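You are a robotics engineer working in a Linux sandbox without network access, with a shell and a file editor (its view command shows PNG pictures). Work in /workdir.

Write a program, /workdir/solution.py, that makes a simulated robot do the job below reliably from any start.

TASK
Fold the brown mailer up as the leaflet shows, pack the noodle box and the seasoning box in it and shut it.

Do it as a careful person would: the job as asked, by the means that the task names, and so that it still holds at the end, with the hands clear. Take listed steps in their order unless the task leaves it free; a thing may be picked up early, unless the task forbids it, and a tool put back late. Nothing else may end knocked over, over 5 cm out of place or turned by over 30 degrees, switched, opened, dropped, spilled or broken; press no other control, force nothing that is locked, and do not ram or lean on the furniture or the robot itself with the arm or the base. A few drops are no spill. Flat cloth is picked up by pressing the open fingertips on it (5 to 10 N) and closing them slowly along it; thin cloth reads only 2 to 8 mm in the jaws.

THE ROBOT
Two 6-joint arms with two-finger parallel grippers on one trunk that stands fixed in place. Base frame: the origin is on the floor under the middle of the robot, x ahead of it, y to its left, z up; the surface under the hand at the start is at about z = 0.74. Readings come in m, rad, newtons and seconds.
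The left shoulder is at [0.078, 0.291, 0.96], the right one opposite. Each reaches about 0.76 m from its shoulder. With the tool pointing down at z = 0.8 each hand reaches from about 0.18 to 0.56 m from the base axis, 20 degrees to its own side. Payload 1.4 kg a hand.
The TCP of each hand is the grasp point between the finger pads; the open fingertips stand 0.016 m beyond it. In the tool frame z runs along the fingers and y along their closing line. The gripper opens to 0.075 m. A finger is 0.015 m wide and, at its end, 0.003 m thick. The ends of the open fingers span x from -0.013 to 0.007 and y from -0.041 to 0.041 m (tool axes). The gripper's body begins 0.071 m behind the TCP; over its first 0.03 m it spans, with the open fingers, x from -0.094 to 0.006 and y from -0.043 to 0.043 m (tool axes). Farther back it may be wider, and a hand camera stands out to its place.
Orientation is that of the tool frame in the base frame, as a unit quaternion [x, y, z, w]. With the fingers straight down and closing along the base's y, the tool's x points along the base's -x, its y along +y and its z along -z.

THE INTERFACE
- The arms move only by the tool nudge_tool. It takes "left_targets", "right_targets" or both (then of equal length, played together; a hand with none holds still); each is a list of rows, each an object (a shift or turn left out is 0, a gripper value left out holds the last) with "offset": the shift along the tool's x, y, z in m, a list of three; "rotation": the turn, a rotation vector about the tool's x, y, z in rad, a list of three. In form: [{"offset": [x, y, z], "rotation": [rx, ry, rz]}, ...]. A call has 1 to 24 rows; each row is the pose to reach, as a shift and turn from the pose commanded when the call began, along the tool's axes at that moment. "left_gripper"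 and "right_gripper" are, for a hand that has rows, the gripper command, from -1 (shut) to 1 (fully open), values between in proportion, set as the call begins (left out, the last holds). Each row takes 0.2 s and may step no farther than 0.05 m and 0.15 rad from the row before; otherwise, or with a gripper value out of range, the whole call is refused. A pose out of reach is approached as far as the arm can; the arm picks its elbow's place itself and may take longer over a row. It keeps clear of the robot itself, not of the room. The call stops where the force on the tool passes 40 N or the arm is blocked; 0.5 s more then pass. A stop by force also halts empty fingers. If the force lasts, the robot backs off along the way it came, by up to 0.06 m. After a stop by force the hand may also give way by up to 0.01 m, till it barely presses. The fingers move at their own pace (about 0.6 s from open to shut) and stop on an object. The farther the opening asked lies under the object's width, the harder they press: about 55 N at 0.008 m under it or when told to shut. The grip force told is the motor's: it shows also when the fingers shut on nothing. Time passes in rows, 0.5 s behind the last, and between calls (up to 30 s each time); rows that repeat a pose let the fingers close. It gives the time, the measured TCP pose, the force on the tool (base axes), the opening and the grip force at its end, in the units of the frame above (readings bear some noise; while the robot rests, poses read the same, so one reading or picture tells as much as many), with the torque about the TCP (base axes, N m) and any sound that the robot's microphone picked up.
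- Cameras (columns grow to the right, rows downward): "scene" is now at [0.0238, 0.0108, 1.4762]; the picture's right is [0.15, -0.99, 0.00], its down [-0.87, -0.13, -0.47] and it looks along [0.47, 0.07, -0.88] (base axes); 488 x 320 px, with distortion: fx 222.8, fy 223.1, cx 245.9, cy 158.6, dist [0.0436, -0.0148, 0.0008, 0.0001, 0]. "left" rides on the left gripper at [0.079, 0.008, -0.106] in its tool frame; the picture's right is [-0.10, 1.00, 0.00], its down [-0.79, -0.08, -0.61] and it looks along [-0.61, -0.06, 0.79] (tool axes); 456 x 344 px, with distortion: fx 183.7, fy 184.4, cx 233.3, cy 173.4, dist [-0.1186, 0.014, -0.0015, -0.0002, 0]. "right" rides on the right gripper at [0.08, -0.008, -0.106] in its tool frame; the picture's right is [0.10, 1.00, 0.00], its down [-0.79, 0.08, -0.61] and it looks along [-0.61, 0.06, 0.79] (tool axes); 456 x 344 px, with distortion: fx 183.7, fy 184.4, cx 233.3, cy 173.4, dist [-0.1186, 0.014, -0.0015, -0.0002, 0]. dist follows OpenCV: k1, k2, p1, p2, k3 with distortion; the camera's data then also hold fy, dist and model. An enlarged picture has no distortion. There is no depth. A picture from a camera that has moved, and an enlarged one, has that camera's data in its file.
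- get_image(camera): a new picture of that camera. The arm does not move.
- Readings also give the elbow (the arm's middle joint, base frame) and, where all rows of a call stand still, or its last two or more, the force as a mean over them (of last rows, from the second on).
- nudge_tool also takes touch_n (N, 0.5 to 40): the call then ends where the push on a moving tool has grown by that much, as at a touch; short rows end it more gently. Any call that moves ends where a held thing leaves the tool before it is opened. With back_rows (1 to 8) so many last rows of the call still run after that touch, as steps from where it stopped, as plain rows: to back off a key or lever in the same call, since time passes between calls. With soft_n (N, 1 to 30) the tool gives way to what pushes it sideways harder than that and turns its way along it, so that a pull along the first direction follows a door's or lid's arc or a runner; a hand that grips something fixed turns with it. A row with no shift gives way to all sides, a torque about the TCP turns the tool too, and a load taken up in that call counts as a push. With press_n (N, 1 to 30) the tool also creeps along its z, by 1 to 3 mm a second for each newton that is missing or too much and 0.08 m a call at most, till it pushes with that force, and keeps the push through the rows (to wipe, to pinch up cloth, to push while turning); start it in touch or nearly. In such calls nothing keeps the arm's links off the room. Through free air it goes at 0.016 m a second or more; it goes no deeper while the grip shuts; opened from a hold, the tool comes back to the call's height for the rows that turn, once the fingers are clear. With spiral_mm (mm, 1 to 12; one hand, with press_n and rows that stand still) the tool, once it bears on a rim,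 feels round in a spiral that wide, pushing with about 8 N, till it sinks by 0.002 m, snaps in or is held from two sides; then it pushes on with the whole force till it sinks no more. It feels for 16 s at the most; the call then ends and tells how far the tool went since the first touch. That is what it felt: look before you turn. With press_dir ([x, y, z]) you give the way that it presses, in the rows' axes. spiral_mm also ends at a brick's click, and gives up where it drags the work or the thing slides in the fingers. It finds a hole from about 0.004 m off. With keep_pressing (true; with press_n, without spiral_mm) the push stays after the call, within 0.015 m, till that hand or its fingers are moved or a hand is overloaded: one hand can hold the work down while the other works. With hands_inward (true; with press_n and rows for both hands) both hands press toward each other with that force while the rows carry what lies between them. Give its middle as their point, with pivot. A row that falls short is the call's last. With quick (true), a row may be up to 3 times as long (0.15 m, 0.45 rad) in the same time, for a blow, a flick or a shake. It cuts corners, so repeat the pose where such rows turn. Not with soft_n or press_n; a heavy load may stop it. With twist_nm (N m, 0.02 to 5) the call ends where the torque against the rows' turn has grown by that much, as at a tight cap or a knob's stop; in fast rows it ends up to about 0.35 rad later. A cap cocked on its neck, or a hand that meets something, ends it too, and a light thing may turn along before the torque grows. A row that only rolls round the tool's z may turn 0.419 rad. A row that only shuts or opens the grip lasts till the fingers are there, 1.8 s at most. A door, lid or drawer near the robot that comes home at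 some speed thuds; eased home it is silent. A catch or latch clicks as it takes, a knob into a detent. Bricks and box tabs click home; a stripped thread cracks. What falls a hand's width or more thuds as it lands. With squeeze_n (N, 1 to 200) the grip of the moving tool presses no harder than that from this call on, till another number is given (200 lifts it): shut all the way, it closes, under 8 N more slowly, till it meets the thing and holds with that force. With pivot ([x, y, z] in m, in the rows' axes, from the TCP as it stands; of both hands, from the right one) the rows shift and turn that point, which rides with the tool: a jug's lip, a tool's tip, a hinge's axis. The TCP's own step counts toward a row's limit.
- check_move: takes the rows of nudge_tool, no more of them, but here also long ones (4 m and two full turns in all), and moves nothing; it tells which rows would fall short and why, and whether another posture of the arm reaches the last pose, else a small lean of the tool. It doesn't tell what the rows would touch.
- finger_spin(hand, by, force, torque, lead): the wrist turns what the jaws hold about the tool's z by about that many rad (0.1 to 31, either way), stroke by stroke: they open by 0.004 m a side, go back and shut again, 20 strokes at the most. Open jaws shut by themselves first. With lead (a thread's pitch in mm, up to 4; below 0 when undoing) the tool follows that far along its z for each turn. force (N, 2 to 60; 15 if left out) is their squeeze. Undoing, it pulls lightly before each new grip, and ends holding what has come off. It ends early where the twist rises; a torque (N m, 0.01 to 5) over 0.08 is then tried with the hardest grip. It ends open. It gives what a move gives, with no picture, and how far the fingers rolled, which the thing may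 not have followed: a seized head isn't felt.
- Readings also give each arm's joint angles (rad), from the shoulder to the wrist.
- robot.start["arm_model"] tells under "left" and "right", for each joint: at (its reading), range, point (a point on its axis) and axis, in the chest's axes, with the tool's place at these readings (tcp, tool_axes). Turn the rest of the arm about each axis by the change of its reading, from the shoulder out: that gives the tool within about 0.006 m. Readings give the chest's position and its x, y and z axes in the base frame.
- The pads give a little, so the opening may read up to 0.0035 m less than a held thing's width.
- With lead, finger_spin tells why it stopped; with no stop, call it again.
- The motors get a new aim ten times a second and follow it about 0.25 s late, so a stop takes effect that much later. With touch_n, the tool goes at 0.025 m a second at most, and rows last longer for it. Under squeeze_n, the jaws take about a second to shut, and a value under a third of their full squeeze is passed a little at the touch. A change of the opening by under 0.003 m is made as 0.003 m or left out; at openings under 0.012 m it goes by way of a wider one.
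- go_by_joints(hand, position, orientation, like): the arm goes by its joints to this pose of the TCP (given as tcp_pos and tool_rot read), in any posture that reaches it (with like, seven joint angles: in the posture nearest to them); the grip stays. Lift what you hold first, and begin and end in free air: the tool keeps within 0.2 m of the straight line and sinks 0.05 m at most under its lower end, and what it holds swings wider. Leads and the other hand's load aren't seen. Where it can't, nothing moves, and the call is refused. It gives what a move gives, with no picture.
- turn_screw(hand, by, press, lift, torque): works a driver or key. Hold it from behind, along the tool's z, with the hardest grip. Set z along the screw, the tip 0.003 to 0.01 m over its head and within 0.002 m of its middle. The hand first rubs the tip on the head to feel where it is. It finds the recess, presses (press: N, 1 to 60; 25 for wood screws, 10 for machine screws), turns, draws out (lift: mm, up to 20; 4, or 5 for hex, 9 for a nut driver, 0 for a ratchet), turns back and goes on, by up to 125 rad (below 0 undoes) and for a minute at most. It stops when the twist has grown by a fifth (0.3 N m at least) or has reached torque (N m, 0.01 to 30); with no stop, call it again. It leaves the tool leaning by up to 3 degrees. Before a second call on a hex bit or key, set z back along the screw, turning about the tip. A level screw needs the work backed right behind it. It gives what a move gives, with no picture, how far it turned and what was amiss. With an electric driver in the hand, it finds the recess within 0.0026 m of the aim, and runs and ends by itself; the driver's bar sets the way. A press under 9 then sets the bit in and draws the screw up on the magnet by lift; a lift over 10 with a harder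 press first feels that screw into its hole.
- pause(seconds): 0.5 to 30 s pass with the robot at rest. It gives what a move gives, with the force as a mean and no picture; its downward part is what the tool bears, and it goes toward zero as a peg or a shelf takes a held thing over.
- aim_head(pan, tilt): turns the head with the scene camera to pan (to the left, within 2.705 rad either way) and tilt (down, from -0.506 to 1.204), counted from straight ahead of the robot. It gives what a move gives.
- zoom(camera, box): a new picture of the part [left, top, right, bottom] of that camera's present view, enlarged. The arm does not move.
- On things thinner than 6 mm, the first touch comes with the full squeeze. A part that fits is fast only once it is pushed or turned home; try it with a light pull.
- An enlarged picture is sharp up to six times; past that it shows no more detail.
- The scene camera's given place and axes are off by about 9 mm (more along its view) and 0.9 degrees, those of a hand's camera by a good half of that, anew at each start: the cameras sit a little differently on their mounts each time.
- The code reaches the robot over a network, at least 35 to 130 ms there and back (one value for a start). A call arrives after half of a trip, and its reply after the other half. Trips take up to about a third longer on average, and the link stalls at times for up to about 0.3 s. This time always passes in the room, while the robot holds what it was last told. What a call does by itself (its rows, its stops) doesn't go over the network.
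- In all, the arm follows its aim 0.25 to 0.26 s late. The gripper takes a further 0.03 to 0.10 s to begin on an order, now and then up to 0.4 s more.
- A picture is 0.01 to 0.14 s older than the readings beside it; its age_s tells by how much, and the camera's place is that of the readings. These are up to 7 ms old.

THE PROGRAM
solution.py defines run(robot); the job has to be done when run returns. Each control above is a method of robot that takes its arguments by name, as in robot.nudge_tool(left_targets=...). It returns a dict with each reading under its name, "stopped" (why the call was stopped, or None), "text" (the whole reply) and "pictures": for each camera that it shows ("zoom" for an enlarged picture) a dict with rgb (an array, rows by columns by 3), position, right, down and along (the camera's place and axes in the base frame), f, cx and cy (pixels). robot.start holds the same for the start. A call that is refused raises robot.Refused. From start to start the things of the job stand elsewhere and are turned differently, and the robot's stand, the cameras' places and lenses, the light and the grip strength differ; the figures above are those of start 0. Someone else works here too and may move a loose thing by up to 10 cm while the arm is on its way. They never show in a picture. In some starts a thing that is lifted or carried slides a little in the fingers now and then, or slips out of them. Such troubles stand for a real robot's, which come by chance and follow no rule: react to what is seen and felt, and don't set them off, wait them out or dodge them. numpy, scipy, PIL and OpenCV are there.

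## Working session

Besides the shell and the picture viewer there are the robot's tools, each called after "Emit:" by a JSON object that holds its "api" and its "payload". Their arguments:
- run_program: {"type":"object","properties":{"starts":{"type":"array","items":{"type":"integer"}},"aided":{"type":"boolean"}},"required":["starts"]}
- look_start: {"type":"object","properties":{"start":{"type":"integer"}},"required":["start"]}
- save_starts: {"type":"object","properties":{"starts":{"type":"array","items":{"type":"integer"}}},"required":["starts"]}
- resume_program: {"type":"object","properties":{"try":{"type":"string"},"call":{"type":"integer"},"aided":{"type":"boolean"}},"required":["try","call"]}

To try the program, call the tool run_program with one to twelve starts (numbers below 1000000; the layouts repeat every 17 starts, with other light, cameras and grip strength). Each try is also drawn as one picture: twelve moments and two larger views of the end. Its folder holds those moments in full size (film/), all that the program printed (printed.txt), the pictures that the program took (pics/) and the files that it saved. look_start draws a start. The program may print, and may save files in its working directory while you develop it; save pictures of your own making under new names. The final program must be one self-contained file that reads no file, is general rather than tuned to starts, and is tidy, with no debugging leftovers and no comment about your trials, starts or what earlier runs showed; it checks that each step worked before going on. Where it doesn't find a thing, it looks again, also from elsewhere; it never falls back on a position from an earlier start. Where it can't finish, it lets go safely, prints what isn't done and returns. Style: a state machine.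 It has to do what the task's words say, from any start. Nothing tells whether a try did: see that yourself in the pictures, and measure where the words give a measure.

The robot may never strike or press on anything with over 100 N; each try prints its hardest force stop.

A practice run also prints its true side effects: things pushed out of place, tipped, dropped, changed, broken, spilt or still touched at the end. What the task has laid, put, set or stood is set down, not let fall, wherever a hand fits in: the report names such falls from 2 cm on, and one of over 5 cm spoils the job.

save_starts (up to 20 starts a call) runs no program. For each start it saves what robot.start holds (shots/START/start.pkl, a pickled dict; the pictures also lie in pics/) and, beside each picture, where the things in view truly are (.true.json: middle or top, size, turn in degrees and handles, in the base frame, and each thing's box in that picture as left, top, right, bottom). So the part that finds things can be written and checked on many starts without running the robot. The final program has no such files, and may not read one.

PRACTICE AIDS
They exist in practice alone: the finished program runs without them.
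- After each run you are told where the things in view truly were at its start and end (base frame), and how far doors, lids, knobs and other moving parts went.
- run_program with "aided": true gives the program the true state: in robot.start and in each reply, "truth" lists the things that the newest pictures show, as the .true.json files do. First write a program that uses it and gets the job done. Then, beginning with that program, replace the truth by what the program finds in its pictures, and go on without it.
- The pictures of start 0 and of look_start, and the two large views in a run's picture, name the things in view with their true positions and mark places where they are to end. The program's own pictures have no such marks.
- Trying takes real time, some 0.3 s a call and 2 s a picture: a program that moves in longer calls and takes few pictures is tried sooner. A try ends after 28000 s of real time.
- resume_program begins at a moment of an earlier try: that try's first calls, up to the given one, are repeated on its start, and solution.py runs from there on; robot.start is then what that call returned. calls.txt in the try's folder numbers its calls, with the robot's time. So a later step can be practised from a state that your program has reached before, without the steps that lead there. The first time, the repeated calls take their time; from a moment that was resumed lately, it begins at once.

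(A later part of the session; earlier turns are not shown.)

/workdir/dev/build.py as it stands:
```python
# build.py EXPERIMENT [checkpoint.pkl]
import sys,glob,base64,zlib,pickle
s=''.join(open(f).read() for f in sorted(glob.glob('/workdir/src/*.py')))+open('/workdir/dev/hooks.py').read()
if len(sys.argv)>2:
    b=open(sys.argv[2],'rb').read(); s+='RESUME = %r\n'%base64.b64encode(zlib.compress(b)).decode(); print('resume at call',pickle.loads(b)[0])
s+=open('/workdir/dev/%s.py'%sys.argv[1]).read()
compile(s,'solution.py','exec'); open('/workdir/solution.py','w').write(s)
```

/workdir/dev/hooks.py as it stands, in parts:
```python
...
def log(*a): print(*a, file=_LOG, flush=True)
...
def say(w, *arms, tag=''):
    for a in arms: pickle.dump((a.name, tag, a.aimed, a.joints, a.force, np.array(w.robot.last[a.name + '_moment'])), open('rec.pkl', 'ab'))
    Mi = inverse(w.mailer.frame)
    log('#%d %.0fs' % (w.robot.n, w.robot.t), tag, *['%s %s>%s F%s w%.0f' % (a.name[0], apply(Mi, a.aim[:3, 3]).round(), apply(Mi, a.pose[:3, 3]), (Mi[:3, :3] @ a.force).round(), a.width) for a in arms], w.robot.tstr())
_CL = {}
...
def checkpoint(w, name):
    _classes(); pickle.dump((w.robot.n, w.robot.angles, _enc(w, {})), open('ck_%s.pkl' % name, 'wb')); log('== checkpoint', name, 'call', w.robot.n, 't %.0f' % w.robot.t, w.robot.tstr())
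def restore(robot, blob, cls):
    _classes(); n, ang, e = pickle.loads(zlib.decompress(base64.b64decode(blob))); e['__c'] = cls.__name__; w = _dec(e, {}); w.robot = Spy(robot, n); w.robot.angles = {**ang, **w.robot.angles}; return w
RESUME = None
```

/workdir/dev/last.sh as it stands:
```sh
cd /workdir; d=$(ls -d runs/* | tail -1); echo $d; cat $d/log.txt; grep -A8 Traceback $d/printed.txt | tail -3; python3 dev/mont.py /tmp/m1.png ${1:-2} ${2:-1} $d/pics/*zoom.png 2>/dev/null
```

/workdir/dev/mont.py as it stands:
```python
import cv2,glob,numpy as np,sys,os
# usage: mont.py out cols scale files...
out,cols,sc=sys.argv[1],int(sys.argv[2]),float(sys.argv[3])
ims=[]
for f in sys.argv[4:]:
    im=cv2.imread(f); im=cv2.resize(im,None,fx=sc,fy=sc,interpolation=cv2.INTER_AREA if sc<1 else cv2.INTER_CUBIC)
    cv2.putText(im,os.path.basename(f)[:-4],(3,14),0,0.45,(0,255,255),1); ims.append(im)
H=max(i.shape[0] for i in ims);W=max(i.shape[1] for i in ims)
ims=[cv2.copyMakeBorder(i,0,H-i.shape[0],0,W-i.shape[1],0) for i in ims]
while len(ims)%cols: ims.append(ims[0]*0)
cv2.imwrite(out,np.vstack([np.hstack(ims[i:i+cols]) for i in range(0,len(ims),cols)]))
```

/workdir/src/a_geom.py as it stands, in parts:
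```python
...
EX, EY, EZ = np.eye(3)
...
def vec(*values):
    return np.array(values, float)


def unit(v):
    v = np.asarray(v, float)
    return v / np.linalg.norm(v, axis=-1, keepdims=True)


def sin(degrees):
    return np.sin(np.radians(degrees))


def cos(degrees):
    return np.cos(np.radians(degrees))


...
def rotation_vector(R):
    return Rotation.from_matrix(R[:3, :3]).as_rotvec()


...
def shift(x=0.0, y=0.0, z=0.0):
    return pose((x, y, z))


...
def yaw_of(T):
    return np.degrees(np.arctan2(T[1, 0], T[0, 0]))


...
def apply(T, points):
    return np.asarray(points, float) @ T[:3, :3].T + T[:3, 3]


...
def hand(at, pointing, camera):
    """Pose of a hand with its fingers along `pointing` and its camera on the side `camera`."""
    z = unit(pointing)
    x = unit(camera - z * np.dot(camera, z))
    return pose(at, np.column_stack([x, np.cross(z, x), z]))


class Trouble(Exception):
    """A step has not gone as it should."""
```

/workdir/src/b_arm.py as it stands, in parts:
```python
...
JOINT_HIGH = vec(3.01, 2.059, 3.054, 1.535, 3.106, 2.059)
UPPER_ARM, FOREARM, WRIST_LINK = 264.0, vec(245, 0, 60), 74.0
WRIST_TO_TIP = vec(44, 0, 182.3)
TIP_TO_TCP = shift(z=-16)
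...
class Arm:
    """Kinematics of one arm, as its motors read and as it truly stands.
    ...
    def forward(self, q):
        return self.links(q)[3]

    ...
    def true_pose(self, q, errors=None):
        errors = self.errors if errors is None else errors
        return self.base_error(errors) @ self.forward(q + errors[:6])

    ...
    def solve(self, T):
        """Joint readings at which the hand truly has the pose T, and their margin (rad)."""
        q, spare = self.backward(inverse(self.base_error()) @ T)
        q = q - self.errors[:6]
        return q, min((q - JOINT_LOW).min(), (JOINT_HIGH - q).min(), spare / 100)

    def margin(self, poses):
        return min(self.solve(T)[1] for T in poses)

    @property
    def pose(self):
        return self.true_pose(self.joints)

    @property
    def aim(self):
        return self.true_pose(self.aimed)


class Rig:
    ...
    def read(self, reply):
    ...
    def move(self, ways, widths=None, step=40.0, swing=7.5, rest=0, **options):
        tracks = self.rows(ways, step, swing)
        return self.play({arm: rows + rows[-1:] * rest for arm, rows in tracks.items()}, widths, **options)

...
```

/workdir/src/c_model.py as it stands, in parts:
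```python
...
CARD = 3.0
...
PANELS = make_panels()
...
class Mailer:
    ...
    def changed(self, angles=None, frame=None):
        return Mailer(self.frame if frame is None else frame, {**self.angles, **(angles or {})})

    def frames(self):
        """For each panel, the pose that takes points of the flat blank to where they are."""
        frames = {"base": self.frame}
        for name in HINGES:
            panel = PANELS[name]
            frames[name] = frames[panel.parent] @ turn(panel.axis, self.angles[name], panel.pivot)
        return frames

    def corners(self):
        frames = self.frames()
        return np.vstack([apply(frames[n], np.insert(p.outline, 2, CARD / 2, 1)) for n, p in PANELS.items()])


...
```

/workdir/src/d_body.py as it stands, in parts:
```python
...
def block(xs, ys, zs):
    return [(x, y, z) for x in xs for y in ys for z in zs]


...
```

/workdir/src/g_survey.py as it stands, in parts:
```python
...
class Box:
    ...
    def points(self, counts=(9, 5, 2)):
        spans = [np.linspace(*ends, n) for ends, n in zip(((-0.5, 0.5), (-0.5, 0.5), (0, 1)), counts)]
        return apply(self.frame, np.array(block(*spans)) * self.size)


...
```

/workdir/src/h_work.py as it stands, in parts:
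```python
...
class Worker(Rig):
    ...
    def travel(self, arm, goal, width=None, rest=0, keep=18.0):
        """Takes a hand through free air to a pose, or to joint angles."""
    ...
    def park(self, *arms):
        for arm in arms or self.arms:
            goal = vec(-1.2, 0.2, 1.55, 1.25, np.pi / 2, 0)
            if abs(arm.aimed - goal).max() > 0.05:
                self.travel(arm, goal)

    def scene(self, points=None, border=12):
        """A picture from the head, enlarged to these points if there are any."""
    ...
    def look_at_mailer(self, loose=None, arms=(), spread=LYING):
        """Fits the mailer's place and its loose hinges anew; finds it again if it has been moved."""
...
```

```bash
cd /workdir; bash dev/last.sh 3 0.8
```

```text
runs/023_start0
#117 228s hold l [ 30.  11. -25.]>[27.4 -0.2  0.2] F[-2.  7. 19.] w0 M[395, -1, 741] y-2.0 t0 
#119 235s down r [  30. -119.   -1.]>[  29.9 -119.8    0.8] F[ 1. -0.  2.] w30 l [ 30.  11. -25.]>[27.4 -0.5  0.3] F[-2.  6. 17.] w0 M[395, -2, 741] y-2.0 t0 
#120 237s edge r [ 30. -75.   0.]>[ 28.8 -85.3   1.3] F[-4. -5.  5.] w30 l [ 30.  11. -25.]>[27.5 -0.6  0.3] F[-2.  7. 17.] w0 M[395, -2, 741] y-2.0 t0 
#121 239s phi15 r [ 30. -69.  18.]>[ 31.6 -71.   13.5] F[-0. -0. -2.] w30 l [ 30.  11. -25.]>[27.5 -0.6  0.3] F[-1.  7. 18.] w0 M[395, -2, 741] y-2.0 t0 
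#122 240s phi30 r [ 30. -64.  32.]>[ 30.7 -66.7  27. ] F[-0. -0. -2.] w30 l [ 30.  11. -25.]>[27.6 -0.6  0.4] F[-2.  7. 18.] w0 M[395, -2, 741] y-2.0 t0 
#123 241s phi45 r [ 30. -58.  43.]>[ 30.7 -59.4  39.3] F[ 1.  0. -1.] w30 l [ 30.  11. -25.]>[27.6 -0.7  0.4] F[-1.  6. 17.] w0 M[395, -2, 741] y-2.0 t0 
#125 244s back r [  30. -120.   43.]>[  27.9 -121.6   39.6] F[ 5.  2. -2.] w30 l [ 30.  11. -25.]>[27.6 -0.7  0.4] F[-0.  6. 18.] w0 M[395, -2, 741] y-2.0 t0 
#127 246s under r [ 30. -85.  33.]>[ 30.2 -86.1  29.5] F[ 0. -0. -4.] w30 l [ 30.  11. -25.]>[27.6 -0.8  0.4] F[-1.  6. 18.] w0 M[395, -2, 741] y-2.0 t0 
#128 249s y-62 r [ 30. -47.  39.]>[ 31.4 -46.6  39.9] F[-5. -3.  1.] w30 l [ 30.  11. -25.]>[27.6 -0.8  0.4] F[-1.  6. 18.] w0 M[395, -2, 741] y-2.0 t0 
#130 251s back r [ 30. -85.  37.]>[ 26.7 -85.9  34.9] F[ 4.  3. -2.] w50 l [ 30.  11. -25.]>[27.5 -0.8  0.2] F[-1.  6. 18.] w0 M[395, -2, 741] y-2.0 t0 
#131 254s y-48 r [ 30. -33.  39.]>[ 30.5 -32.1  40.3] F[-5. -3.  0.] w50 l [ 30.  11. -25.]>[27.5 -0.8  0.2] F[-1.  6. 17.] w0 M[395, -2, 741] y-2.0 t0 
#133 256s back r [ 30. -71.  37.]>[ 28.  -70.2  34.6] F[ 5.  3. -1.] w50 l [ 30.  11. -25.]>[27.5 -0.9  0.3] F[-1.  6. 18.] w0 M[395, -2, 741] y-2.0 t0 
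#134 259s y-38 r [ 30. -23.  39.]>[ 29.9 -21.6  40.4] F[-7. -4.  2.] w50 l [ 30.  11. -25.]>[27.6 -1.   0.3] F[-1.  6. 17.] w0 M[395, -2, 741] y-2.0 t0 
#136 261s back r [ 30. -61.  37.]>[ 26.7 -61.7  36.1] F[ 5.  3. -2.] w50 l [ 30.  11. -25.]>[27.6 -1.   0.3] F[-0.  6. 18.] w0 M[395, -2, 741] y-2.0 t0 
#137 272s wait r [ 30. -61.  37.]>[ 26.7 -61.7  36.1] F[ 5.  3. -2.] w50 l [ 30.  11. -25.]>[27.6 -1.   0.3] F[-0.  6. 18.] w0 M[395, -2, 741] y-2.0 t0 
```

```bash
cd /workdir; cat > /tmp/k.py <<'E'
exec(open('/workdir/dev/load.py').read())
f=open(sys.argv[1],'rb'); R=[]
while True:
    try: R.append(pickle.load(f))
    except EOFError: break
def jac(a,q):
    T=a.forward(q)@TIP_TO_TCP; J=[]
    for j in range(6):
        d=np.zeros(6); d[j]=1e-5; U=a.forward(q+d)@TIP_TO_TCP
        J.append(np.r_[(U[:3,3]-T[:3,3])/1000,rotation_vector(U[:3,:3]@T[:3,:3].T)]/1e-5)
    return np.array(J).T
n=0
for name,tag,qa,q,F,Mo in R:
    a=Arm(name); tau=-jac(a,q).T@np.r_[F,Mo]
    if name=='right' or n<2: print(name[0],tag.ljust(6),np.degrees(qa-q),tau)
    n+=name=='left'
E
python3 /tmp/k.py runs/023_start0/rec.pkl
```

```text
l hold   [ 0.31  1.22  0.62 -1.21  6.1  -1.38] [ 2.24  7.43  2.48 -0.46  1.93 -0.36]
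r down   [-0.06  0.22  0.09 -0.38 -0.3   0.28] [ 0.13  0.99  0.61  0.02 -0.06  0.02]
l down   [ 0.4   1.06  0.64 -1.01  6.59 -1.4 ] [ 1.84  6.73  2.36 -0.31  1.79 -0.27]
r edge   [ 0.21  0.53 -0.6  -0.87 -1.92  1.17] [ 0.96  0.7  -1.29 -1.7  -0.45  0.26]
r phi15  [ 0.01 -0.47 -0.19  0.78 -0.64  0.58] [-0.15 -0.94 -0.53  0.05 -0.11  0.14]
r phi30  [ 0.04 -0.12 -0.79  1.08 -0.54  0.6 ] [-0.16 -0.85 -0.51  0.   -0.08  0.06]
r phi45  [-0.07 -0.23 -0.36  0.68 -0.5   0.49] [ 0.29 -0.28  0.2   0.4  -0.19  0.08]
r back   [-0.1  -0.42 -0.01 -0.26 -0.47 -0.46] [ 0.42  0.31  1.66  1.34 -0.18 -0.06]
r under  [ 0.02 -0.27 -0.25  0.53 -0.1   0.5 ] [ 0.13 -1.38 -0.65  0.14 -0.26  0.09]
r y-62   [ 0.06  0.4  -0.42  0.68  0.22  0.58] [-0.46 -0.57 -1.8  -1.42  0.1   0.13]
r back   [-0.15 -0.27 -0.17 -0.3  -0.14 -0.52] [-0.06 -0.1   1.25  1.21 -0.   -0.15]
r y-48   [-0.03  0.53 -0.58  0.68  0.24  0.37] [-0.36 -0.76 -1.92 -1.46  0.11  0.15]
r back   [-0.23 -0.64  0.45 -0.45 -0.03 -0.62] [ 0.22  0.45  1.76  1.42 -0.03 -0.13]
r y-38   [-0.11  0.49 -0.48  0.56  0.27  0.41] [-0.47 -0.51 -2.12 -1.85  0.15  0.18]
r back   [-0.12 -0.19 -0.04 -0.51  0.03 -0.5 ] [ 0.23  0.1   1.56  1.42 -0.08 -0.15]
r wait   [-0.12 -0.19 -0.04 -0.51  0.03 -0.5 ] [ 0.2   0.09  1.55  1.42 -0.1  -0.12]
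```

```bash
cd /workdir; python3 - <<'E'
s=open('src/b_arm.py').read()
s=s.replace('''UPPER_ARM, FOREARM''','''JOINT_STIFFNESS = vec(270, 330, 230, 19, 17.5, 14)
JOINT_FRICTION = vec(0.7, 2.2, 1.6, 0.18, 0.14, 0.14)
UPPER_ARM, FOREARM''',1)
s=s.replace('''    @property
    def pose(self):''','''    def levers(self, q):
        """The torque (N m) on each joint for each newton at the fingers' end."""
        here = self.true_pose(q)[:3, 3]
        return np.array([self.true_pose(q + d)[:3, 3] - here for d in 1e-3 * np.eye(6)])

    def pushing(self, T, force):
        """The pose to command so that the soft arm stands at T while it pushes with this force (N)."""
        q = self.solve(T)[0]
        return self.true_pose(q + self.levers(q) @ force / JOINT_STIFFNESS)

    @property
    def push(self):
        """The force with which the fingers' end pushes, as told by how far the joints give."""
        torques = JOINT_STIFFNESS * (self.aimed - self.joints) / JOINT_FRICTION
        return np.linalg.lstsq(self.levers(self.joints) / JOINT_FRICTION[:, None], torques, rcond=None)[0]

    @property
    def pose(self):''')
open('src/b_arm.py','w').write(s)
s=open('dev/hooks.py').read()
s=s.replace("'%s %s>%s F%s w%.0f' % (a.name[0], apply(Mi, a.aim[:3, 3]).round(), apply(Mi, a.pose[:3, 3]), (Mi[:3, :3] @ a.force).round(), a.width)","'%s %s P%s w%.0f' % (a.name[0], apply(Mi, a.pose[:3, 3]), (Mi[:3, :3] @ a.push).round(), a.width)")
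open('dev/hooks.py','w').write(s)
E
cat > dev/x3.py <<'E'
def run(robot):
  w=restore(robot,RESUME,Mover)
  try:
    M=w.mailer.frame; near=-np.sign(M[0,0])*EX
    A,B=(w.right,w.left) if M[0,0]>0 else (w.left,w.right)
    def H(at,pointing,camera=near): return M@hand(vec(*at),vec(*pointing),camera)
    def P(a,T,*F): return a.pushing(T,M[:3,:3]@vec(*F))
    X0=-30*near[0]
    hold=lambda z: H((X0,0,z),(0,-sin(40),-cos(40)))
    W=30
    def lifter(y,z,lean=10,W=W):
        across=vec(0,cos(lean),sin(lean))
        return H(vec(X0,y,z)+across*W/2,(0,sin(lean),-cos(lean)))
    w.travel(B,hold(40),0); w.move({B:[hold(10),hold(2),P(B,hold(1),0,0,-20)]},step=8,rest=2); say(w,B,tag='hold')
    w.travel(A,lifter(-134,35,4),W); w.move({A:[lifter(-134,8,4),P(A,lifter(-134,-4,4),0,0,-5)]},step=8,rest=2); say(w,A,B,tag='down')
    w.move({A:[P(A,lifter(-121,-4,4),0,17,-4)]},step=8,rest=1); say(w,A,tag='edge')
    def arc(phi):
        R,T=15,min(4.4,12.6*np.radians(phi))
        return P(A,lifter(-59-62*cos(phi),62*sin(phi)-1,4),0,R*cos(phi)+T*sin(phi),T*cos(phi)-R*sin(phi))
    for phi in (15,30,45):
        w.move({A:[arc(phi-10),arc(phi-5),arc(phi)]},step=8,rest=0); say(w,A,tag='phi%d'%phi)
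    w.scene(w.mailer.corners())
    w.move({A:[lifter(-135,40)]},step=12,rest=2); say(w,A,B,tag='back')
    w.scene(w.mailer.corners())
    w.move({A:[lifter(-135,5),lifter(-112,5),lifter(-100,30)]},step=12,rest=2); say(w,A,tag='under')
    for y in (-62,-48,-38):
        w.move({A:[lifter(-100,36),lifter(y,36)]},step=8,rest=2); say(w,A,tag='y%d'%y)
        w.scene(w.mailer.corners())
        w.move({A:[lifter(y-48,33,W=50)]},{A:50},step=8,rest=2); say(w,A,tag='back')
    w.robot.pause(seconds=10); say(w,A,B,tag='wait')
  except Exception: log(traceback.format_exc())
E
python3 dev/build.py x3 runs/020_start0/ck_flat.pkl
```

```text
resume at call 115
```

Emit:
{"api": "resume_program", "payload": {"try": "020_start0", "call": 115, "aided": true}}

```text
start 0: the program ran to its end; ended at 272 s after 22 calls; force stops 0; side effects: kit box is still touched; picture: runs/024_start0/film.png
truly, at the start (base frame, m): brown mailer middle [0.408, -0.043, 0.741], turned -27.0 degrees; noodle box middle [0.5, 0.472, 0.751], turned 47.0 degrees; brown mailer inside top [0.41, -0.039, 0.743], turned -27.0 degrees; seasoning box middle [0.326, -0.277, 0.749], turned 115.0 degrees; brown mailer front wall middle [0.367, -0.123, 0.741], turned to 0.0 degrees (shut 90.0, open 0.0); brown mailer left front ear middle [0.26, -0.066, 0.741], turned to -0.0 degrees (shut 90.0, open 0.0); brown mailer left outer wall middle [0.293, 0.017, 0.741], turned to -0.0 degrees (shut 90.0, open 0.0); brown mailer left back ear middle [0.342, 0.092, 0.741], turned to 0.0 degrees (shut 90.0, open 0.0); brown mailer left lid wing middle [0.393, 0.168, 0.741], turned to 0.0 degrees (shut 90.0, open 0.0); brown mailer left wall top middle [0.262, 0.033, 0.741], turned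 to -0.0 degrees (shut 90.0, open 0.0); brown mailer left inner wall middle [0.231, 0.049, 0.741], turned to -0.0 degrees (shut 90.0, open 0.0); brown mailer right front ear middle [0.475, -0.178, 0.741], turned to -0.0 degrees (shut 90.0, open 0.0); brown mailer back wall middle [0.45, 0.038, 0.741], turned to -0.0 degrees (shut 90.0, open 0.0); brown mailer right outer wall middle [0.524, -0.103, 0.741], turned to -0.0 degrees (shut 90.0, open 0.0); brown mailer lid middle [0.491, 0.117, 0.741], turned to -0.0 degrees (shut 90.0, open 0.0); brown mailer right wall top middle [0.554, -0.119, 0.741], turned to 0.0 degrees (shut 90.0, open 0.0)
truly, at the end (base frame, m): brown mailer middle [0.395, -0.001, 0.741], turned -2.0 degrees; noodle box middle [0.464, 0.47, 0.751], turned 1.0 degrees; brown mailer inside top [0.395, 0.003, 0.743], turned -2.0 degrees; brown mailer front wall middle [0.392, -0.089, 0.751], turned to 17.7 degrees (shut 90.0, open 0.0); brown mailer back wall middle [0.398, 0.09, 0.741], turned to 0.0 degrees (shut 90.0, open 0.0); brown mailer right outer wall middle [0.525, -0.006, 0.741], turned to 0.0 degrees (shut 90.0, open 0.0); brown mailer right front ear middle [0.513, -0.093, 0.751], turned to 0.1 degrees (shut 90.0, open 0.0); brown mailer right wall top middle [0.56, -0.007, 0.742], turned to -0.0 degrees (shut 90.0, open 0.0); brown mailer left front ear middle [0.271, -0.084, 0.751], turned to 0.0 degrees (shut 90.0, open 0.0); brown mailer left outer wall middle [0.265, 0.004, 0.742], turned to 0.0 degrees (shut 90.0, open 0.0); brown mailer left back ear middle [0.277, 0.093, 0.742], turned to 0.2 degrees (shut 90.0, open 0.0); brown mailer lid middle [0.402, 0.179, 0.742], turned to 0.0 degrees (shut 90.0, open 0.0); brown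 mailer right inner wall middle [0.594, -0.008, 0.742], turned to 0.0 degrees (shut 90.0, open 0.0); brown mailer right lid wing middle [0.512, 0.175, 0.742], turned to 0.2 degrees (shut 90.0, open 0.0); brown mailer left wall top middle [0.23, 0.005, 0.742], turned to -0.1 degrees (shut 90.0, open 0.0); brown mailer left lid wing middle [0.292, 0.183, 0.742], turned to -0.0 degrees (shut 90.0, open 0.0)
truly, parts that move: brown mailer front wall turns from 90 (shut) to 0 (open) degrees: 0 at the start, 0 to 42 on the way, 17.7 at the end; brown mailer left front ear turns from 90 (shut) to 0 (open) degrees: -0 at the start, -0 to -0 on the way, 0 at the end; brown mailer left outer wall turns from 90 (shut) to 0 (open) degrees: -0 at the start, -0 to 0.1 on the way, 0 at the end; brown mailer left back ear turns from 90 (shut) to 0 (open) degrees: 0 at the start, 0 to 0.3 on the way, 0.2 at the end; brown mailer left lid wing turns from 90 (shut) to 0 (open) degrees: 0 at the start, 0 to 0 on the way, -0 at the end; brown mailer left wall top turns from 90 (shut) to 0 (open) degrees: -0 at the start, -0.1 to -0 on the way, -0.1 at the end; brown mailer left inner wall turns from 90 (shut) to 0 (open) degrees: -0 at the start, -0 to -0 on the way, -0 at the end; brown mailer right front ear turns from 90 (shut) to 0 (open) degrees: -0 at the start, -0 to 0.1 on the way, 0.1 at the end
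```

```bash
cd /workdir; bash dev/last.sh 3 0.8
```

```text
runs/024_start0
#117 228s hold l [27.   2.  -0.8] P[ -0.  -3. -24.] w0 M[395, -1, 741] y-2.0 t0 
#119 235s down r [  28.1 -120.5   -0.5] P[ 0.  1. -8.] w30 l [27.   2.  -0.8] P[  0.  -3. -24.] w0 M[395, -1, 741] y-2.0 t0 
#120 237s edge r [ 28.8 -99.4  -0.3] P[ 1. 15. -3.] w31 M[395, -1, 741] y-2.0 t0 
#121 239s phi15 r [ 29.8 -98.3  12.8] P[ 1. 13.  5.] w31 M[395, -1, 741] y-2.0 t0 F=10
#122 240s phi30 r [ 29.5 -94.4  26.5] P[ 1. 13.  4.] w31 M[395, -1, 741] y-2.0 t0 F=24
#123 241s phi45 r [ 29.3 -88.   37.6] P[ 1. 13.  1.] w31 M[395, -1, 741] y-2.0 t0 F=36
#125 244s back r [  27.5 -121.    40.3] P[ 1. -1.  5.] w30 l [26.9  2.  -0.8] P[  0.  -3. -23.] w0 M[395, -1, 741] y-2.0 t0 F=12
#127 246s under r [ 28.5 -95.3  27.4] P[0. 3. 4.] w30 M[395, -1, 741] y-2.0 t0 F=28
#128 249s y-62 r [ 26.8 -84.1  37.5] P[-1. 13. -4.] w31 M[395, -1, 741] y-2.0 t0 F=42
#130 251s back r [ 27.7 -87.1  34.4] P[ 1. -0.  4.] w50 M[395, -1, 741] y-2.0 t0 F=18
#131 254s y-48 r [ 31.4 -33.7  39.2] P[-1. -0. -0.] w50 M[395, -1, 741] y-2.0 t0 F=18
#133 256s back r [ 28.1 -72.   33.8] P[ 1. -1.  4.] w50 M[395, -1, 741] y-2.0 t0 F=18
#134 259s y-38 r [ 30.7 -22.6  40.5] P[-1. -0. -0.] w50 M[395, -1, 741] y-2.0 t0 F=18
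#136 261s back r [ 27.  -63.1  35.2] P[ 1. -0.  3.] w50 M[395, -1, 741] y-2.0 t0 F=18
#137 272s wait r [ 27.  -63.1  35.2] P[ 1. -0.  3.] w50 l [26.9  1.9 -0.8] P[ -0.  -3. -24.] w0 M[395, -1, 741] y-2.0 t0 F=18
```

```bash
cd /workdir
python3 - <<'E'
s=open('src/b_arm.py').read()
s=s.replace('''JOINT_FRICTION =''','''JOINT_FLEX = vec(0.0006, 0.0006, 0.0006, 0.009, 0.009, 0.009)
JOINT_FRICTION =''',1)
s=s.replace("self.levers(q) @ force / JOINT_STIFFNESS)","self.levers(q) @ force * (1 / JOINT_STIFFNESS + JOINT_FLEX))")
s=s.replace('''        return self.true_pose(self.joints)
''','''        return self.true_pose(self.joints - JOINT_FLEX * JOINT_STIFFNESS * (self.aimed - self.joints))
''')
open('src/b_arm.py','w').write(s)
E
cat > src/j_fold.py <<'E'


# ---------------------------------------------------------------- folding

SPRINGBACK = 24.0
MOMENT_PER_MM = 1.7
FINGER_END = np.array(block((-9, 6), (-3, 3), (0,)), float)
CREASE_LENGTH = {"front": 190, "back": 190, "lid": 175, "flap": 165, "front ear": 57, "back ear": 57, "wing": 105,
                 "outer": 119, "top": 112, "inner": 112}


def kind(name):
    return name if isinstance(name, str) else name[0]


def leaning(toward, lean, camera):
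    """Attitude of a hand whose fingers point down and, by `lean` degrees, in a level direction."""
    return hand((0, 0, 0), sin(lean) * unit(toward) - cos(lean) * EZ, camera)


def touching(point, direction, attitude):
    """Pose of a shut hand whose fingers' end meets a face at this point, going in this direction."""
    return pose(point - direction * (apply(attitude, FINGER_END) @ direction).max()) @ attitude


class Folder(Mover):

    def arm_toward(self, direction):
        """The arm on the side to which this direction of the mailer's frame points."""
        return self.left if (self.mailer.frame[:3, :3] @ direction)[1] > 0 else self.right

    def hold_down(self, arm, spot, attitude, force=20.0):
        """Pins the mailer with shut fingertips on a spot that lies flat on the table."""
        T = self.mailer.frame @ touching(vec(*spot, CARD), -EZ, self.local(attitude))
        self.travel(arm, T @ shift(z=-45), 0, keep=10)
        self.move({arm: [T @ shift(z=-8), T, arm.pushing(shift(z=-2) @ T, -force * EZ)]}, step=10, rest=1)
        if abs(arm.pose[2, 3] - T[2, 3]) > 7 or arm.push[2] > -force / 2:
            raise Trouble("the %s hand does not bear on the card" % arm.name)
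        arm.rest = T

    def local(self, T):
        return pose((0, 0, 0), self.mailer.frame[:3, :3].T @ T[:3, :3])

    def let_go(self, arm):
        T = arm.rest
        self.move({arm: [T, T @ shift(z=-8), T @ shift(z=-45)]}, step=15)

    def peel(self, arm, edge, length, angle, moment):
        """Bends a flat panel up by the friction of a finger that presses on its free edge."""
        edge = apply(self.mailer.frame, (*edge, 0))
        inward = -arm.side * np.sign(self.mailer.frame[1, :2]) * (abs(self.mailer.frame[1, :2]) > 0.7) @ self.mailer.frame[:3, :2].T
        attitude, width = leaning(inward, 4, -np.cross(inward, EZ) * -arm.side), 30.0

        def finger_at(along, height):
            return pose(edge + (along + width / 2) * inward + (height + 1) * EZ) @ attitude

        self.travel(arm, finger_at(-14, 35), width)
        way = [finger_at(-14, 8), arm.pushing(finger_at(-14, -3), -5 * EZ), arm.pushing(finger_at(-2, -3), 15 * inward - 4 * EZ)]
        self.move({arm: way}, step=8, rest=1)
        say(self, arm, tag="edge")
        way = []
        for a in np.arange(5, angle + 1, 5):
            radial, across = 14.0, moment / length * min(1, a / SPRINGBACK)
            force = (radial * cos(a) + across * sin(a)) * inward + (across * cos(a) - radial * sin(a)) * EZ
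            way.append(arm.pushing(finger_at(length * (1 - cos(a)) - 2, length * sin(a)), force))
        self.move({arm: way}, step=9, rest=1)
        say(self, arm, tag="peeled")
        top = length * sin(angle)
        self.move({arm: [finger_at(length * (1 - cos(angle)), top + 2), finger_at(-18, top + 12), finger_at(-25, top + 30)]}, step=12)
        say(self, arm, tag="released")

    def bearing(self, arm, angles, panel, spot, attitude, force=0.0, side=1):
        """Hand pose that bears on a spot of a panel folded so, and the pose to command for that."""
        frame = self.mailer.changed(angles).frames()[panel]
        normal = side * frame[:3, 2]
        T = touching(apply(frame, (*spot, CARD * (side < 0))), normal, attitude)
        return T, arm.pushing(T, force * normal), normal

    def bend(self, arm, hinge, spot, attitude, start, goal):
        """Pushes a panel round its crease from the angle `start` to `goal`, and leaves it."""
        side = 1 if goal > start else -1
        panel = PANELS[hinge]
        force = 0.8 * MOMENT_PER_MM * CREASE_LENGTH[kind(hinge)] / ((vec(*spot, 0) - panel.pivot) @ panel.outward)
        angles = np.linspace(start, goal, int(abs(goal - start) / 9) + 2)
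        steps = [self.bearing(arm, {hinge: a}, hinge, spot, attitude(a), force * min(1, abs(a - start) / 30), side) for a in angles]
        self.move({arm: [aim for _, aim, _ in steps]}, step=12, rest=2)
        T, _, normal = steps[-1]
        for _ in range(3):
            short = (T[:3, 3] - arm.pose[:3, 3]) @ normal
            say(self, arm, tag="bend %s %.0f short %.1f" % (hinge, goal, short))
            if short < 0.8:
                break
            self.move({arm: [pose(1.3 * min(short, 6) * normal) @ arm.aim]}, rest=1)
        back = goal - side * np.linspace(0, min(SPRINGBACK + 12, abs(goal - start)), 5)
        self.move({arm: [self.bearing(arm, {hinge: a}, hinge, spot, attitude(a), 0, side)[0] for a in back]}, step=12)
        self.mailer = self.mailer.changed({hinge: goal - side * SPRINGBACK})
        say(self, arm, tag="left")
E
cat > dev/x4.py <<'E'
def look(w,loose,arms=()):
    f=w.look_at_mailer(loose,arms)
    log('   look share %.2f n%d'%(f.share,f.count),w.mailer.frame[:2,3],'%.1f'%yaw_of(w.mailer.frame),{h:'%.1f/%.1f~%.1f'%(w.mailer.angles[h],w.robot.angles.get(h,0),f.doubt[h]) for h in loose})
def run(robot):
  w=restore(robot,RESUME,Folder)
  try:
    A,B=w.arm_toward(-EY),w.arm_toward(EY)
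    far=np.sign(w.mailer.frame[0,0]); Y=w.mailer.frame[:3,1]; near=-far*w.mailer.frame[:3,0]
    X0=30*far
    w.hold_down(B,(X0,0),leaning(-Y,40,near)); say(w,B,tag='hold')
    w.peel(A,(X0,-121),62,50,330)
    w.mailer=w.mailer.changed({'front':22}); look(w,{'front':10})
    att=lambda a: leaning(Y,55,near)
    T=w.bearing(A,{'front':9},'front',(X0,-106),att(0))[0]
    w.travel(A,pose(-30*Y+25*EZ)@T,0); w.move({A:[pose(-25*Y)@T]})
    w.bend(A,'front',(X0,-106),att,9,110)
    w.move({A:[pose(-40*Y+40*EZ)@A.pose]}); look(w,{'front':10})
    w.let_go(B); w.park(B); look(w,{'front':10})
    checkpoint(w,'front')
    w.hold_down(A,(X0,195),leaning(Y,45,near)); say(w,A,tag='hold')
    w.peel(B,(X0,293.6),56.6,50,290)
    w.mailer=w.mailer.changed({'flap':22}); look(w,{'flap':10})
    w.let_go(A); w.hold_down(A,(X0,5),leaning(Y,33,near)); say(w,A,tag='hold')
    look(w,{'flap':10,'front':10})
    checkpoint(w,'flap')
    f0=w.mailer.angles['flap']; spot=(0,275); att=leaning(-Y,55,near)
    T=w.bearing(B,{'flap':11},'flap',spot,att)[0]
    w.travel(B,pose(35*Y+25*EZ)@T,0); w.move({B:[pose(30*Y)@T,T]},step=12)
    for ths in ((4,8,12,18,24),(32,40,48,56),(64,72,80,88)):
        w.move({B:[w.bearing(B,{'back':t,'lid':17*min(1,t/24),'flap':f0+5*min(1,t/24)},'flap',spot,att,1.5)[1] for t in ths]},step=20,rest=1); say(w,B,tag='raise')
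    w.move({B:[w.bearing(B,{'back':t,'lid':l,'flap':f0},'flap',spot,att)[1] for t,l in ((76,9),(64,0),(55,0))]},step=25); say(w,B,tag='left')
    w.mailer=w.mailer.changed({'back':64}); look(w,{'flap':5,'back':10,'lid':8})
    att=lambda a: leaning(-Y,62,near); b0=w.mailer.angles['back']-15
    T=w.bearing(B,{'back':b0},'back',(0,108),att(0))[0]
    w.travel(B,pose(70*Y+10*EZ)@T,0,keep=8)
    w.bend(B,'back',(0,108),att,b0,110)
    w.move({B:[pose(60*Y+10*EZ)@B.pose]}); look(w,{'flap':5,'back':10,'lid':8})
    w.let_go(A); w.park(); look(w,{'flap':5,'back':10,'lid':8,'front':8})
    checkpoint(w,'walls')
  except Exception: log(traceback.format_exc())
E
python3 - <<'E'
s=open('/workdir/src/j_fold.py').read()
a=s.index("        inward = -arm.side"); b=s.index("        def finger_at")
s=s[:a]+'''        attitude, width = leaning(inward, 4, arm.side * np.cross(inward, EZ)), 30.0

'''+s[b:]
s=s.replace("def peel(self, arm, edge, length, angle, moment):","def peel(self, arm, edge, inward, length, angle, moment):")
open('/workdir/src/j_fold.py','w').write(s)
s=open('/workdir/dev/x4.py').read()
s=s.replace("(X0,-121),62","(X0,-121),Y,62").replace("(X0,293.6),56.6","(X0,293.6),-Y,56.6")
open('/workdir/dev/x4.py','w').write(s)
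import numpy as np; print(np.cross([0,-1,0],[0,0,1]))
E
python3 dev/build.py x4 runs/020_start0/ck_flat.pkl
```

```text
[-1  0  0]
resume at call 115
```

Emit:
{"api": "resume_program", "payload": {"try": "020_start0", "call": 115, "aided": true}}

```text
start 0: the program ran to its end; ended at 309 s after 40 calls; force stops 0; side effects: kit box is still touched; picture: runs/025_start0/film.png
truly, at the start (base frame, m): brown mailer middle [0.408, -0.043, 0.741], turned -27.0 degrees; noodle box middle [0.5, 0.472, 0.751], turned 47.0 degrees; brown mailer inside top [0.41, -0.039, 0.743], turned -27.0 degrees; seasoning box middle [0.326, -0.277, 0.749], turned 115.0 degrees; brown mailer front wall middle [0.367, -0.123, 0.741], turned to 0.0 degrees (shut 90.0, open 0.0); brown mailer left front ear middle [0.26, -0.066, 0.741], turned to -0.0 degrees (shut 90.0, open 0.0); brown mailer left outer wall middle [0.293, 0.017, 0.741], turned to -0.0 degrees (shut 90.0, open 0.0); brown mailer left back ear middle [0.342, 0.092, 0.741], turned to 0.0 degrees (shut 90.0, open 0.0); brown mailer left lid wing middle [0.393, 0.168, 0.741], turned to 0.0 degrees (shut 90.0, open 0.0); brown mailer left wall top middle [0.262, 0.033, 0.741], turned to -0.0 degrees (shut 90.0, open 0.0); brown mailer left inner wall middle [0.231, 0.049, 0.741], turned to -0.0 degrees (shut 90.0, open 0.0); brown mailer right front ear middle [0.475, -0.178, 0.741], turned to -0.0 degrees (shut 90.0, open 0.0); brown mailer back wall middle [0.45, 0.038, 0.741], turned to -0.0 degrees (shut 90.0, open 0.0); brown mailer right outer wall middle [0.524, -0.103, 0.741], turned to -0.0 degrees (shut 90.0, open 0.0); brown mailer lid middle [0.491, 0.117, 0.741], turned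 to -0.0 degrees (shut 90.0, open 0.0); brown mailer right wall top middle [0.554, -0.119, 0.741], turned to 0.0 degrees (shut 90.0, open 0.0)
truly, at the end (base frame, m): brown mailer middle [0.395, 0.0, 0.741], turned -2.0 degrees; noodle box middle [0.464, 0.47, 0.751], turned 1.0 degrees; brown mailer inside top [0.395, 0.004, 0.743], turned -2.0 degrees; seasoning box middle [0.32, -0.453, 0.749], turned 180.0 degrees; brown mailer lid middle [0.401, 0.14, 0.831], turned to 0.1 degrees (shut 90.0, open 0.0); brown mailer front wall middle [0.392, -0.078, 0.767], turned to 54.0 degrees (shut 90.0, open 0.0); brown mailer back wall middle [0.398, 0.08, 0.765], turned to 47.7 degrees (shut 90.0, open 0.0); brown mailer tuck flap middle [0.403, 0.189, 0.899], turned to 18.8 degrees (shut 90.0, open 0.0); brown mailer right outer wall middle [0.525, -0.005, 0.741], turned to 0.0 degrees (shut 90.0, open 0.0); brown mailer right lid wing middle [0.511, 0.136, 0.831], turned to 0.2 degrees (shut 90.0, open 0.0); brown mailer left lid wing middle [0.29, 0.144, 0.831], turned to 0.1 degrees (shut 90.0, open 0.0); brown mailer right front ear middle [0.513, -0.082, 0.766], turned to 0.1 degrees (shut 90.0, open 0.0); brown mailer right back ear middle [0.519, 0.074, 0.764], turned to 0.2 degrees (shut 90.0, open 0.0); brown mailer right wall top middle [0.56, -0.007, 0.742], turned to -0.0 degrees (shut 90.0, open 0.0); brown mailer left back ear middle [0.277, 0.084, 0.764], turned to 0.2 degrees (shut 90.0, open 0.0); brown mailer left outer wall middle [0.265, 0.005, 0.742], turned to 0.0 degrees (shut 90.0, open 0.0)
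truly, parts that move: brown mailer front wall turns from 90 (shut) to 0 (open) degrees: 0 at the start, 0 to 107.4 on the way, 54 at the end; brown mailer left front ear turns from 90 (shut) to 0 (open) degrees: -0 at the start, -0 to -0 on the way, 0 at the end; brown mailer left outer wall turns from 90 (shut) to 0 (open) degrees: -0 at the start, -0 to 0.1 on the way, 0 at the end; brown mailer left back ear turns from 90 (shut) to 0 (open) degrees: 0 at the start, 0 to 0.3 on the way, 0.2 at the end; brown mailer left lid wing turns from 90 (shut) to 0 (open) degrees: 0 at the start, 0 to 0.1 on the way, 0.1 at the end; brown mailer left wall top turns from 90 (shut) to 0 (open) degrees: -0 at the start, -0 to -0 on the way, -0 at the end; brown mailer left inner wall turns from 90 (shut) to 0 (open) degrees: -0 at the start, -0 to -0 on the way, -0 at the end; brown mailer right front ear turns from 90 (shut) to 0 (open) degrees: -0 at the start, -0 to 0.1 on the way, 0.1 at the end
```

```bash
cd /workdir; bash dev/last.sh 3 0.8
```

```text
runs/025_start0
#117 228s hold l [25.8  1.4  4.3] P[ -0.  -3. -25.] w0 M[395, 0, 741] y-2.0 t0 
#119 235s edge r [  27.3 -105.5    0.2] P[ 1. 15. -3.] w31 M[395, -1, 741] y-2.0 t0 
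#120 238s peeled r [ 28.1 -88.8  43.6] P[ 1. 13. -1.] w31 M[395, -1, 741] y-2.0 t0 F=44
#121 241s released r [  29.9 -127.9   75.6] P[ 1. -1.  3.] w30 M[395, -1, 741] y-2.0 t0 F=18
   look share 0.83 n219 [398.1   0.7] -2.1 {'front': '15.9/17.5~2.3'}
#125 249s bend front 110 short -0.8 r [ 25.9 -43.3  48.8] P[ 2.  3. -1.] w0 M[395, -1, 741] y-2.0 t0 F=107
#126 250s left r [ 32.7 -75.7  43.5] P[-0. -1.  2.] w0 M[395, -1, 741] y-2.0 t0 F=70
   look share 0.84 n233 [398.2   0.7] -2.1 {'front': '53.2/54.1~0.6'}
   look share 0.85 n270 [398.2   0.4] -2.2 {'front': '52.9/54.0~0.6'}
== checkpoint front call 131 t 258 M[395, -1, 741] y-2.0 t0 F=54
#133 264s hold r [ 23.5 194.8   4.7] P[  0.   1. -24.] w0 M[395, -1, 742] y-2.0 t0 F=54
#135 271s edge l [ 27.  277.5   0.4] P[  1. -14.  -5.] w31 M[395, -1, 742] y-2.0 t0 F=54
#136 274s peeled l [ 26.8 262.4  38.7] P[  1. -13.   2.] w31 M[395, -1, 742] y-2.0 t0 F=54 T=43
#137 277s released l [ 30.8 302.6  69.7] P[0. 1. 5.] w30 M[395, -1, 742] y-2.0 t0 F=54 T=17
   look share 0.79 n159 [398.1   0.7] -2.3 {'flap': '16.9/17.2~2.5'}
#141 284s hold r [23.5  3.9  3. ] P[  0.   1. -23.] w0 M[395, -1, 741] y-2.0 t0 F=54 T=17
   look share 0.82 n217 [398.3   0.6] -2.3 {'flap': '17.0/17.2~2.5', 'front': '53.0/54.0~0.8'}
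== checkpoint flap call 142 t 284 M[395, -1, 741] y-2.0 t0 F=54 T=17
#145 292s raise l [ -0.3 227.1 129.8] P[ 0. -2.  2.] w0 M[395, -1, 741] y-2.0 t0 B=24 F=54 Lid=13 T=24
#146 294s raise l [ -2.3 129.8 197.4] P[ 1. -3.  1.] w0 M[395, -1, 741] y-2.0 t0 B=57 F=54 Lid=13 T=24
#147 297s raise l [ -4.8   9.1 209. ] P[ 1. -1. -2.] w0 M[395, -1, 741] y-2.0 t0 B=92 F=54 Lid=10 T=23
#148 299s left l [  1.1 176.5 182. ] P[-0.  1.  1.] w0 M[395, 0, 741] y-2.0 t0 B=52 F=54 Lid=3 T=20
   look share 0.79 n197 [398.    1.1] -2.2 {'flap': '20.7/20.1~1.2', 'back': '52.1/51.8~1.0', 'lid': '2.5/2.6~1.5'}
#151 306s bend back 110 short -0.3 l [-2.3 43.1 49.8] P[ 0. -4. -2.] w0 M[395, 0, 741] y-2.0 t0 B=108 F=54 T=19
#152 308s left l [ 2.7 76.2 46.1] P[-0.  1.  1.] w0 M[395, 0, 741] y-2.0 t0 B=70 F=54 T=19
Traceback (most recent call last):
  File "solution.py", line 1450, in run
    w.move({B:[pose(60*Y+10*EZ)@B.pose]}); look(w,{'flap':5,'back':10,'lid':8})
                                           ~~~~^^^^^^^^^^^^^^^^^^^^^^^^^^^^^^^^
  File "solution.py", line 1415, in look
    f=w.look_at_mailer(loose,arms)
  File "solution.py", line 1028, in look_at_mailer
    self.search_mailer(self.mailer)
    ~~~~~~~~~~~~~~~~~~^^^^^^^^^^^^^
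  File "solution.py", line 1007, in search_mailer
    raise Trouble("the mailer is not to be seen")
<run_path>.Trouble: the mailer is not to be seen
```

```bash
cd /workdir; python3 - <<'E'
s=open('dev/x4.py').read()
open('dev/common.py','w').write(s[:s.index('def run')])
s=open('dev/build.py').read()
s=s.replace("s+=open('/workdir/dev/%s.py'%sys.argv[1]).read()","s+=open('/workdir/dev/common.py').read()+open('/workdir/dev/%s.py'%sys.argv[1]).read()")
open('dev/build.py','w').write(s)
E
cat > dev/x5.py <<'E'
def run(robot):
  w=restore(robot,RESUME,Folder)
  try:
    A,B=w.arm_toward(-EY),w.arm_toward(EY)
    far=np.sign(w.mailer.frame[0,0]); Y=w.mailer.frame[:3,1]; near=-far*w.mailer.frame[:3,0]
    X0=30*far
    w.hold_down(B,(X0,35),leaning(-Y,48,near)); say(w,B,tag='hold')
    att=lambda a: leaning(Y,np.interp(a,(90,160),(55,20)),near)
    def at(a,f=0): return w.bearing(A,{'front':a},'front',(X0,-106),att(a),f)[1]
    w.travel(A,at(35),0,keep=8); cur=35
    for goal,wait in ((107,0),(107,0),(107,10),(107,30),(130,0),(130,10),(150,0),(165,0),(165,10)):
        w.move({A:[at(a,4) for a in np.linspace(cur,goal,9)]},step=15,rest=1); say(w,A,tag='at %d'%goal)
        if wait: w.robot.pause(seconds=wait); w.move({A:[A.aim]}); say(w,A,tag='waited %d'%wait)
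        cur=goal*0.5-12
        w.move({A:[at(a) for a in np.linspace(goal,cur,7)]},step=20,rest=1); say(w,A,tag='   free')
    w.robot.pause(seconds=30); w.move({A:[A.aim]}); say(w,A,tag='later')
  except Exception: log(traceback.format_exc())
E
python3 dev/build.py x5 runs/025_start0/ck_front.pkl
```

```text
resume at call 131
```

Emit:
{"api": "resume_program", "payload": {"try": "025_start0", "call": 131, "aided": true}}

```text
start 0: the program ran to its end; ended at 413 s after 31 calls; force stops 0; side effects: kit box is still touched; picture: runs/026_start0/film.png
truly, at the start (base frame, m): brown mailer middle [0.408, -0.043, 0.741], turned -27.0 degrees; noodle box middle [0.5, 0.472, 0.751], turned 47.0 degrees; brown mailer inside top [0.41, -0.039, 0.743], turned -27.0 degrees; seasoning box middle [0.326, -0.277, 0.749], turned 115.0 degrees; brown mailer front wall middle [0.367, -0.123, 0.741], turned to 0.0 degrees (shut 90.0, open 0.0); brown mailer left front ear middle [0.26, -0.066, 0.741], turned to -0.0 degrees (shut 90.0, open 0.0); brown mailer left outer wall middle [0.293, 0.017, 0.741], turned to -0.0 degrees (shut 90.0, open 0.0); brown mailer left back ear middle [0.342, 0.092, 0.741], turned to 0.0 degrees (shut 90.0, open 0.0); brown mailer left lid wing middle [0.393, 0.168, 0.741], turned to 0.0 degrees (shut 90.0, open 0.0); brown mailer left wall top middle [0.262, 0.033, 0.741], turned to -0.0 degrees (shut 90.0, open 0.0); brown mailer left inner wall middle [0.231, 0.049, 0.741], turned to -0.0 degrees (shut 90.0, open 0.0); brown mailer right front ear middle [0.475, -0.178, 0.741], turned to -0.0 degrees (shut 90.0, open 0.0); brown mailer back wall middle [0.45, 0.038, 0.741], turned to -0.0 degrees (shut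 90.0, open 0.0); brown mailer right outer wall middle [0.524, -0.103, 0.741], turned to -0.0 degrees (shut 90.0, open 0.0); brown mailer lid middle [0.491, 0.117, 0.741], turned to -0.0 degrees (shut 90.0, open 0.0); brown mailer right wall top middle [0.554, -0.119, 0.741], turned to 0.0 degrees (shut 90.0, open 0.0)
truly, at the end (base frame, m): brown mailer middle [0.395, -0.002, 0.741], turned -2.0 degrees; noodle box middle [0.464, 0.47, 0.751], turned 1.0 degrees; brown mailer inside top [0.395, 0.002, 0.743], turned -2.0 degrees; seasoning box middle [0.32, -0.453, 0.749], turned 180.0 degrees; brown mailer back wall middle [0.398, 0.089, 0.741], turned to 0.0 degrees (shut 90.0, open 0.0); brown mailer front wall middle [0.393, -0.059, 0.773], turned to 94.3 degrees (shut 90.0, open 0.0); brown mailer right front ear middle [0.507, -0.079, 0.773], turned to -37.9 degrees (shut 90.0, open 0.0); brown mailer right back ear middle [0.519, 0.082, 0.742], turned to 0.2 degrees (shut 90.0, open 0.0); brown mailer right outer wall middle [0.525, -0.007, 0.742], turned to 0.0 degrees (shut 90.0, open 0.0); brown mailer lid middle [0.402, 0.177, 0.742], turned to -0.0 degrees (shut 90.0, open 0.0); brown mailer right wall top middle [0.559, -0.008, 0.742], turned to -0.0 degrees (shut 90.0, open 0.0); brown mailer left front ear middle [0.276, -0.07, 0.773], turned to -37.9 degrees (shut 90.0, open 0.0); brown mailer left back ear middle [0.277, 0.092, 0.742], turned to 0.2 degrees (shut 90.0, open 0.0); brown mailer right lid wing middle [0.512, 0.174, 0.742], turned to 0.2 degrees (shut 90.0, open 0.0); brown mailer left outer wall middle [0.265, 0.003, 0.742], turned to 0.0 degrees (shut 90.0, open 0.0); brown mailer right inner wall middle [0.594, -0.01, 0.742],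 turned to -0.0 degrees (shut 90.0, open 0.0)
truly, parts that move: brown mailer front wall turns from 90 (shut) to 0 (open) degrees: 0 at the start, 0 to 158 on the way, 94.3 at the end; brown mailer left front ear turns from 90 (shut) to 0 (open) degrees: -0 at the start, -68.2 to -0 on the way, -37.9 at the end; brown mailer left outer wall turns from 90 (shut) to 0 (open) degrees: -0 at the start, -0 to 0.1 on the way, 0 at the end; brown mailer left back ear turns from 90 (shut) to 0 (open) degrees: 0 at the start, 0 to 0.3 on the way, 0.2 at the end; brown mailer left lid wing turns from 90 (shut) to 0 (open) degrees: 0 at the start, 0 to 0 on the way, 0 at the end; brown mailer left wall top turns from 90 (shut) to 0 (open) degrees: -0 at the start, -0 to -0 on the way, -0 at the end; brown mailer left inner wall turns from 90 (shut) to 0 (open) degrees: -0 at the start, -0 to -0 on the way, -0 at the end; brown mailer right front ear turns from 90 (shut) to 0 (open) degrees: -0 at the start, -68.2 to 0.1 on the way, -37.9 at the end
```

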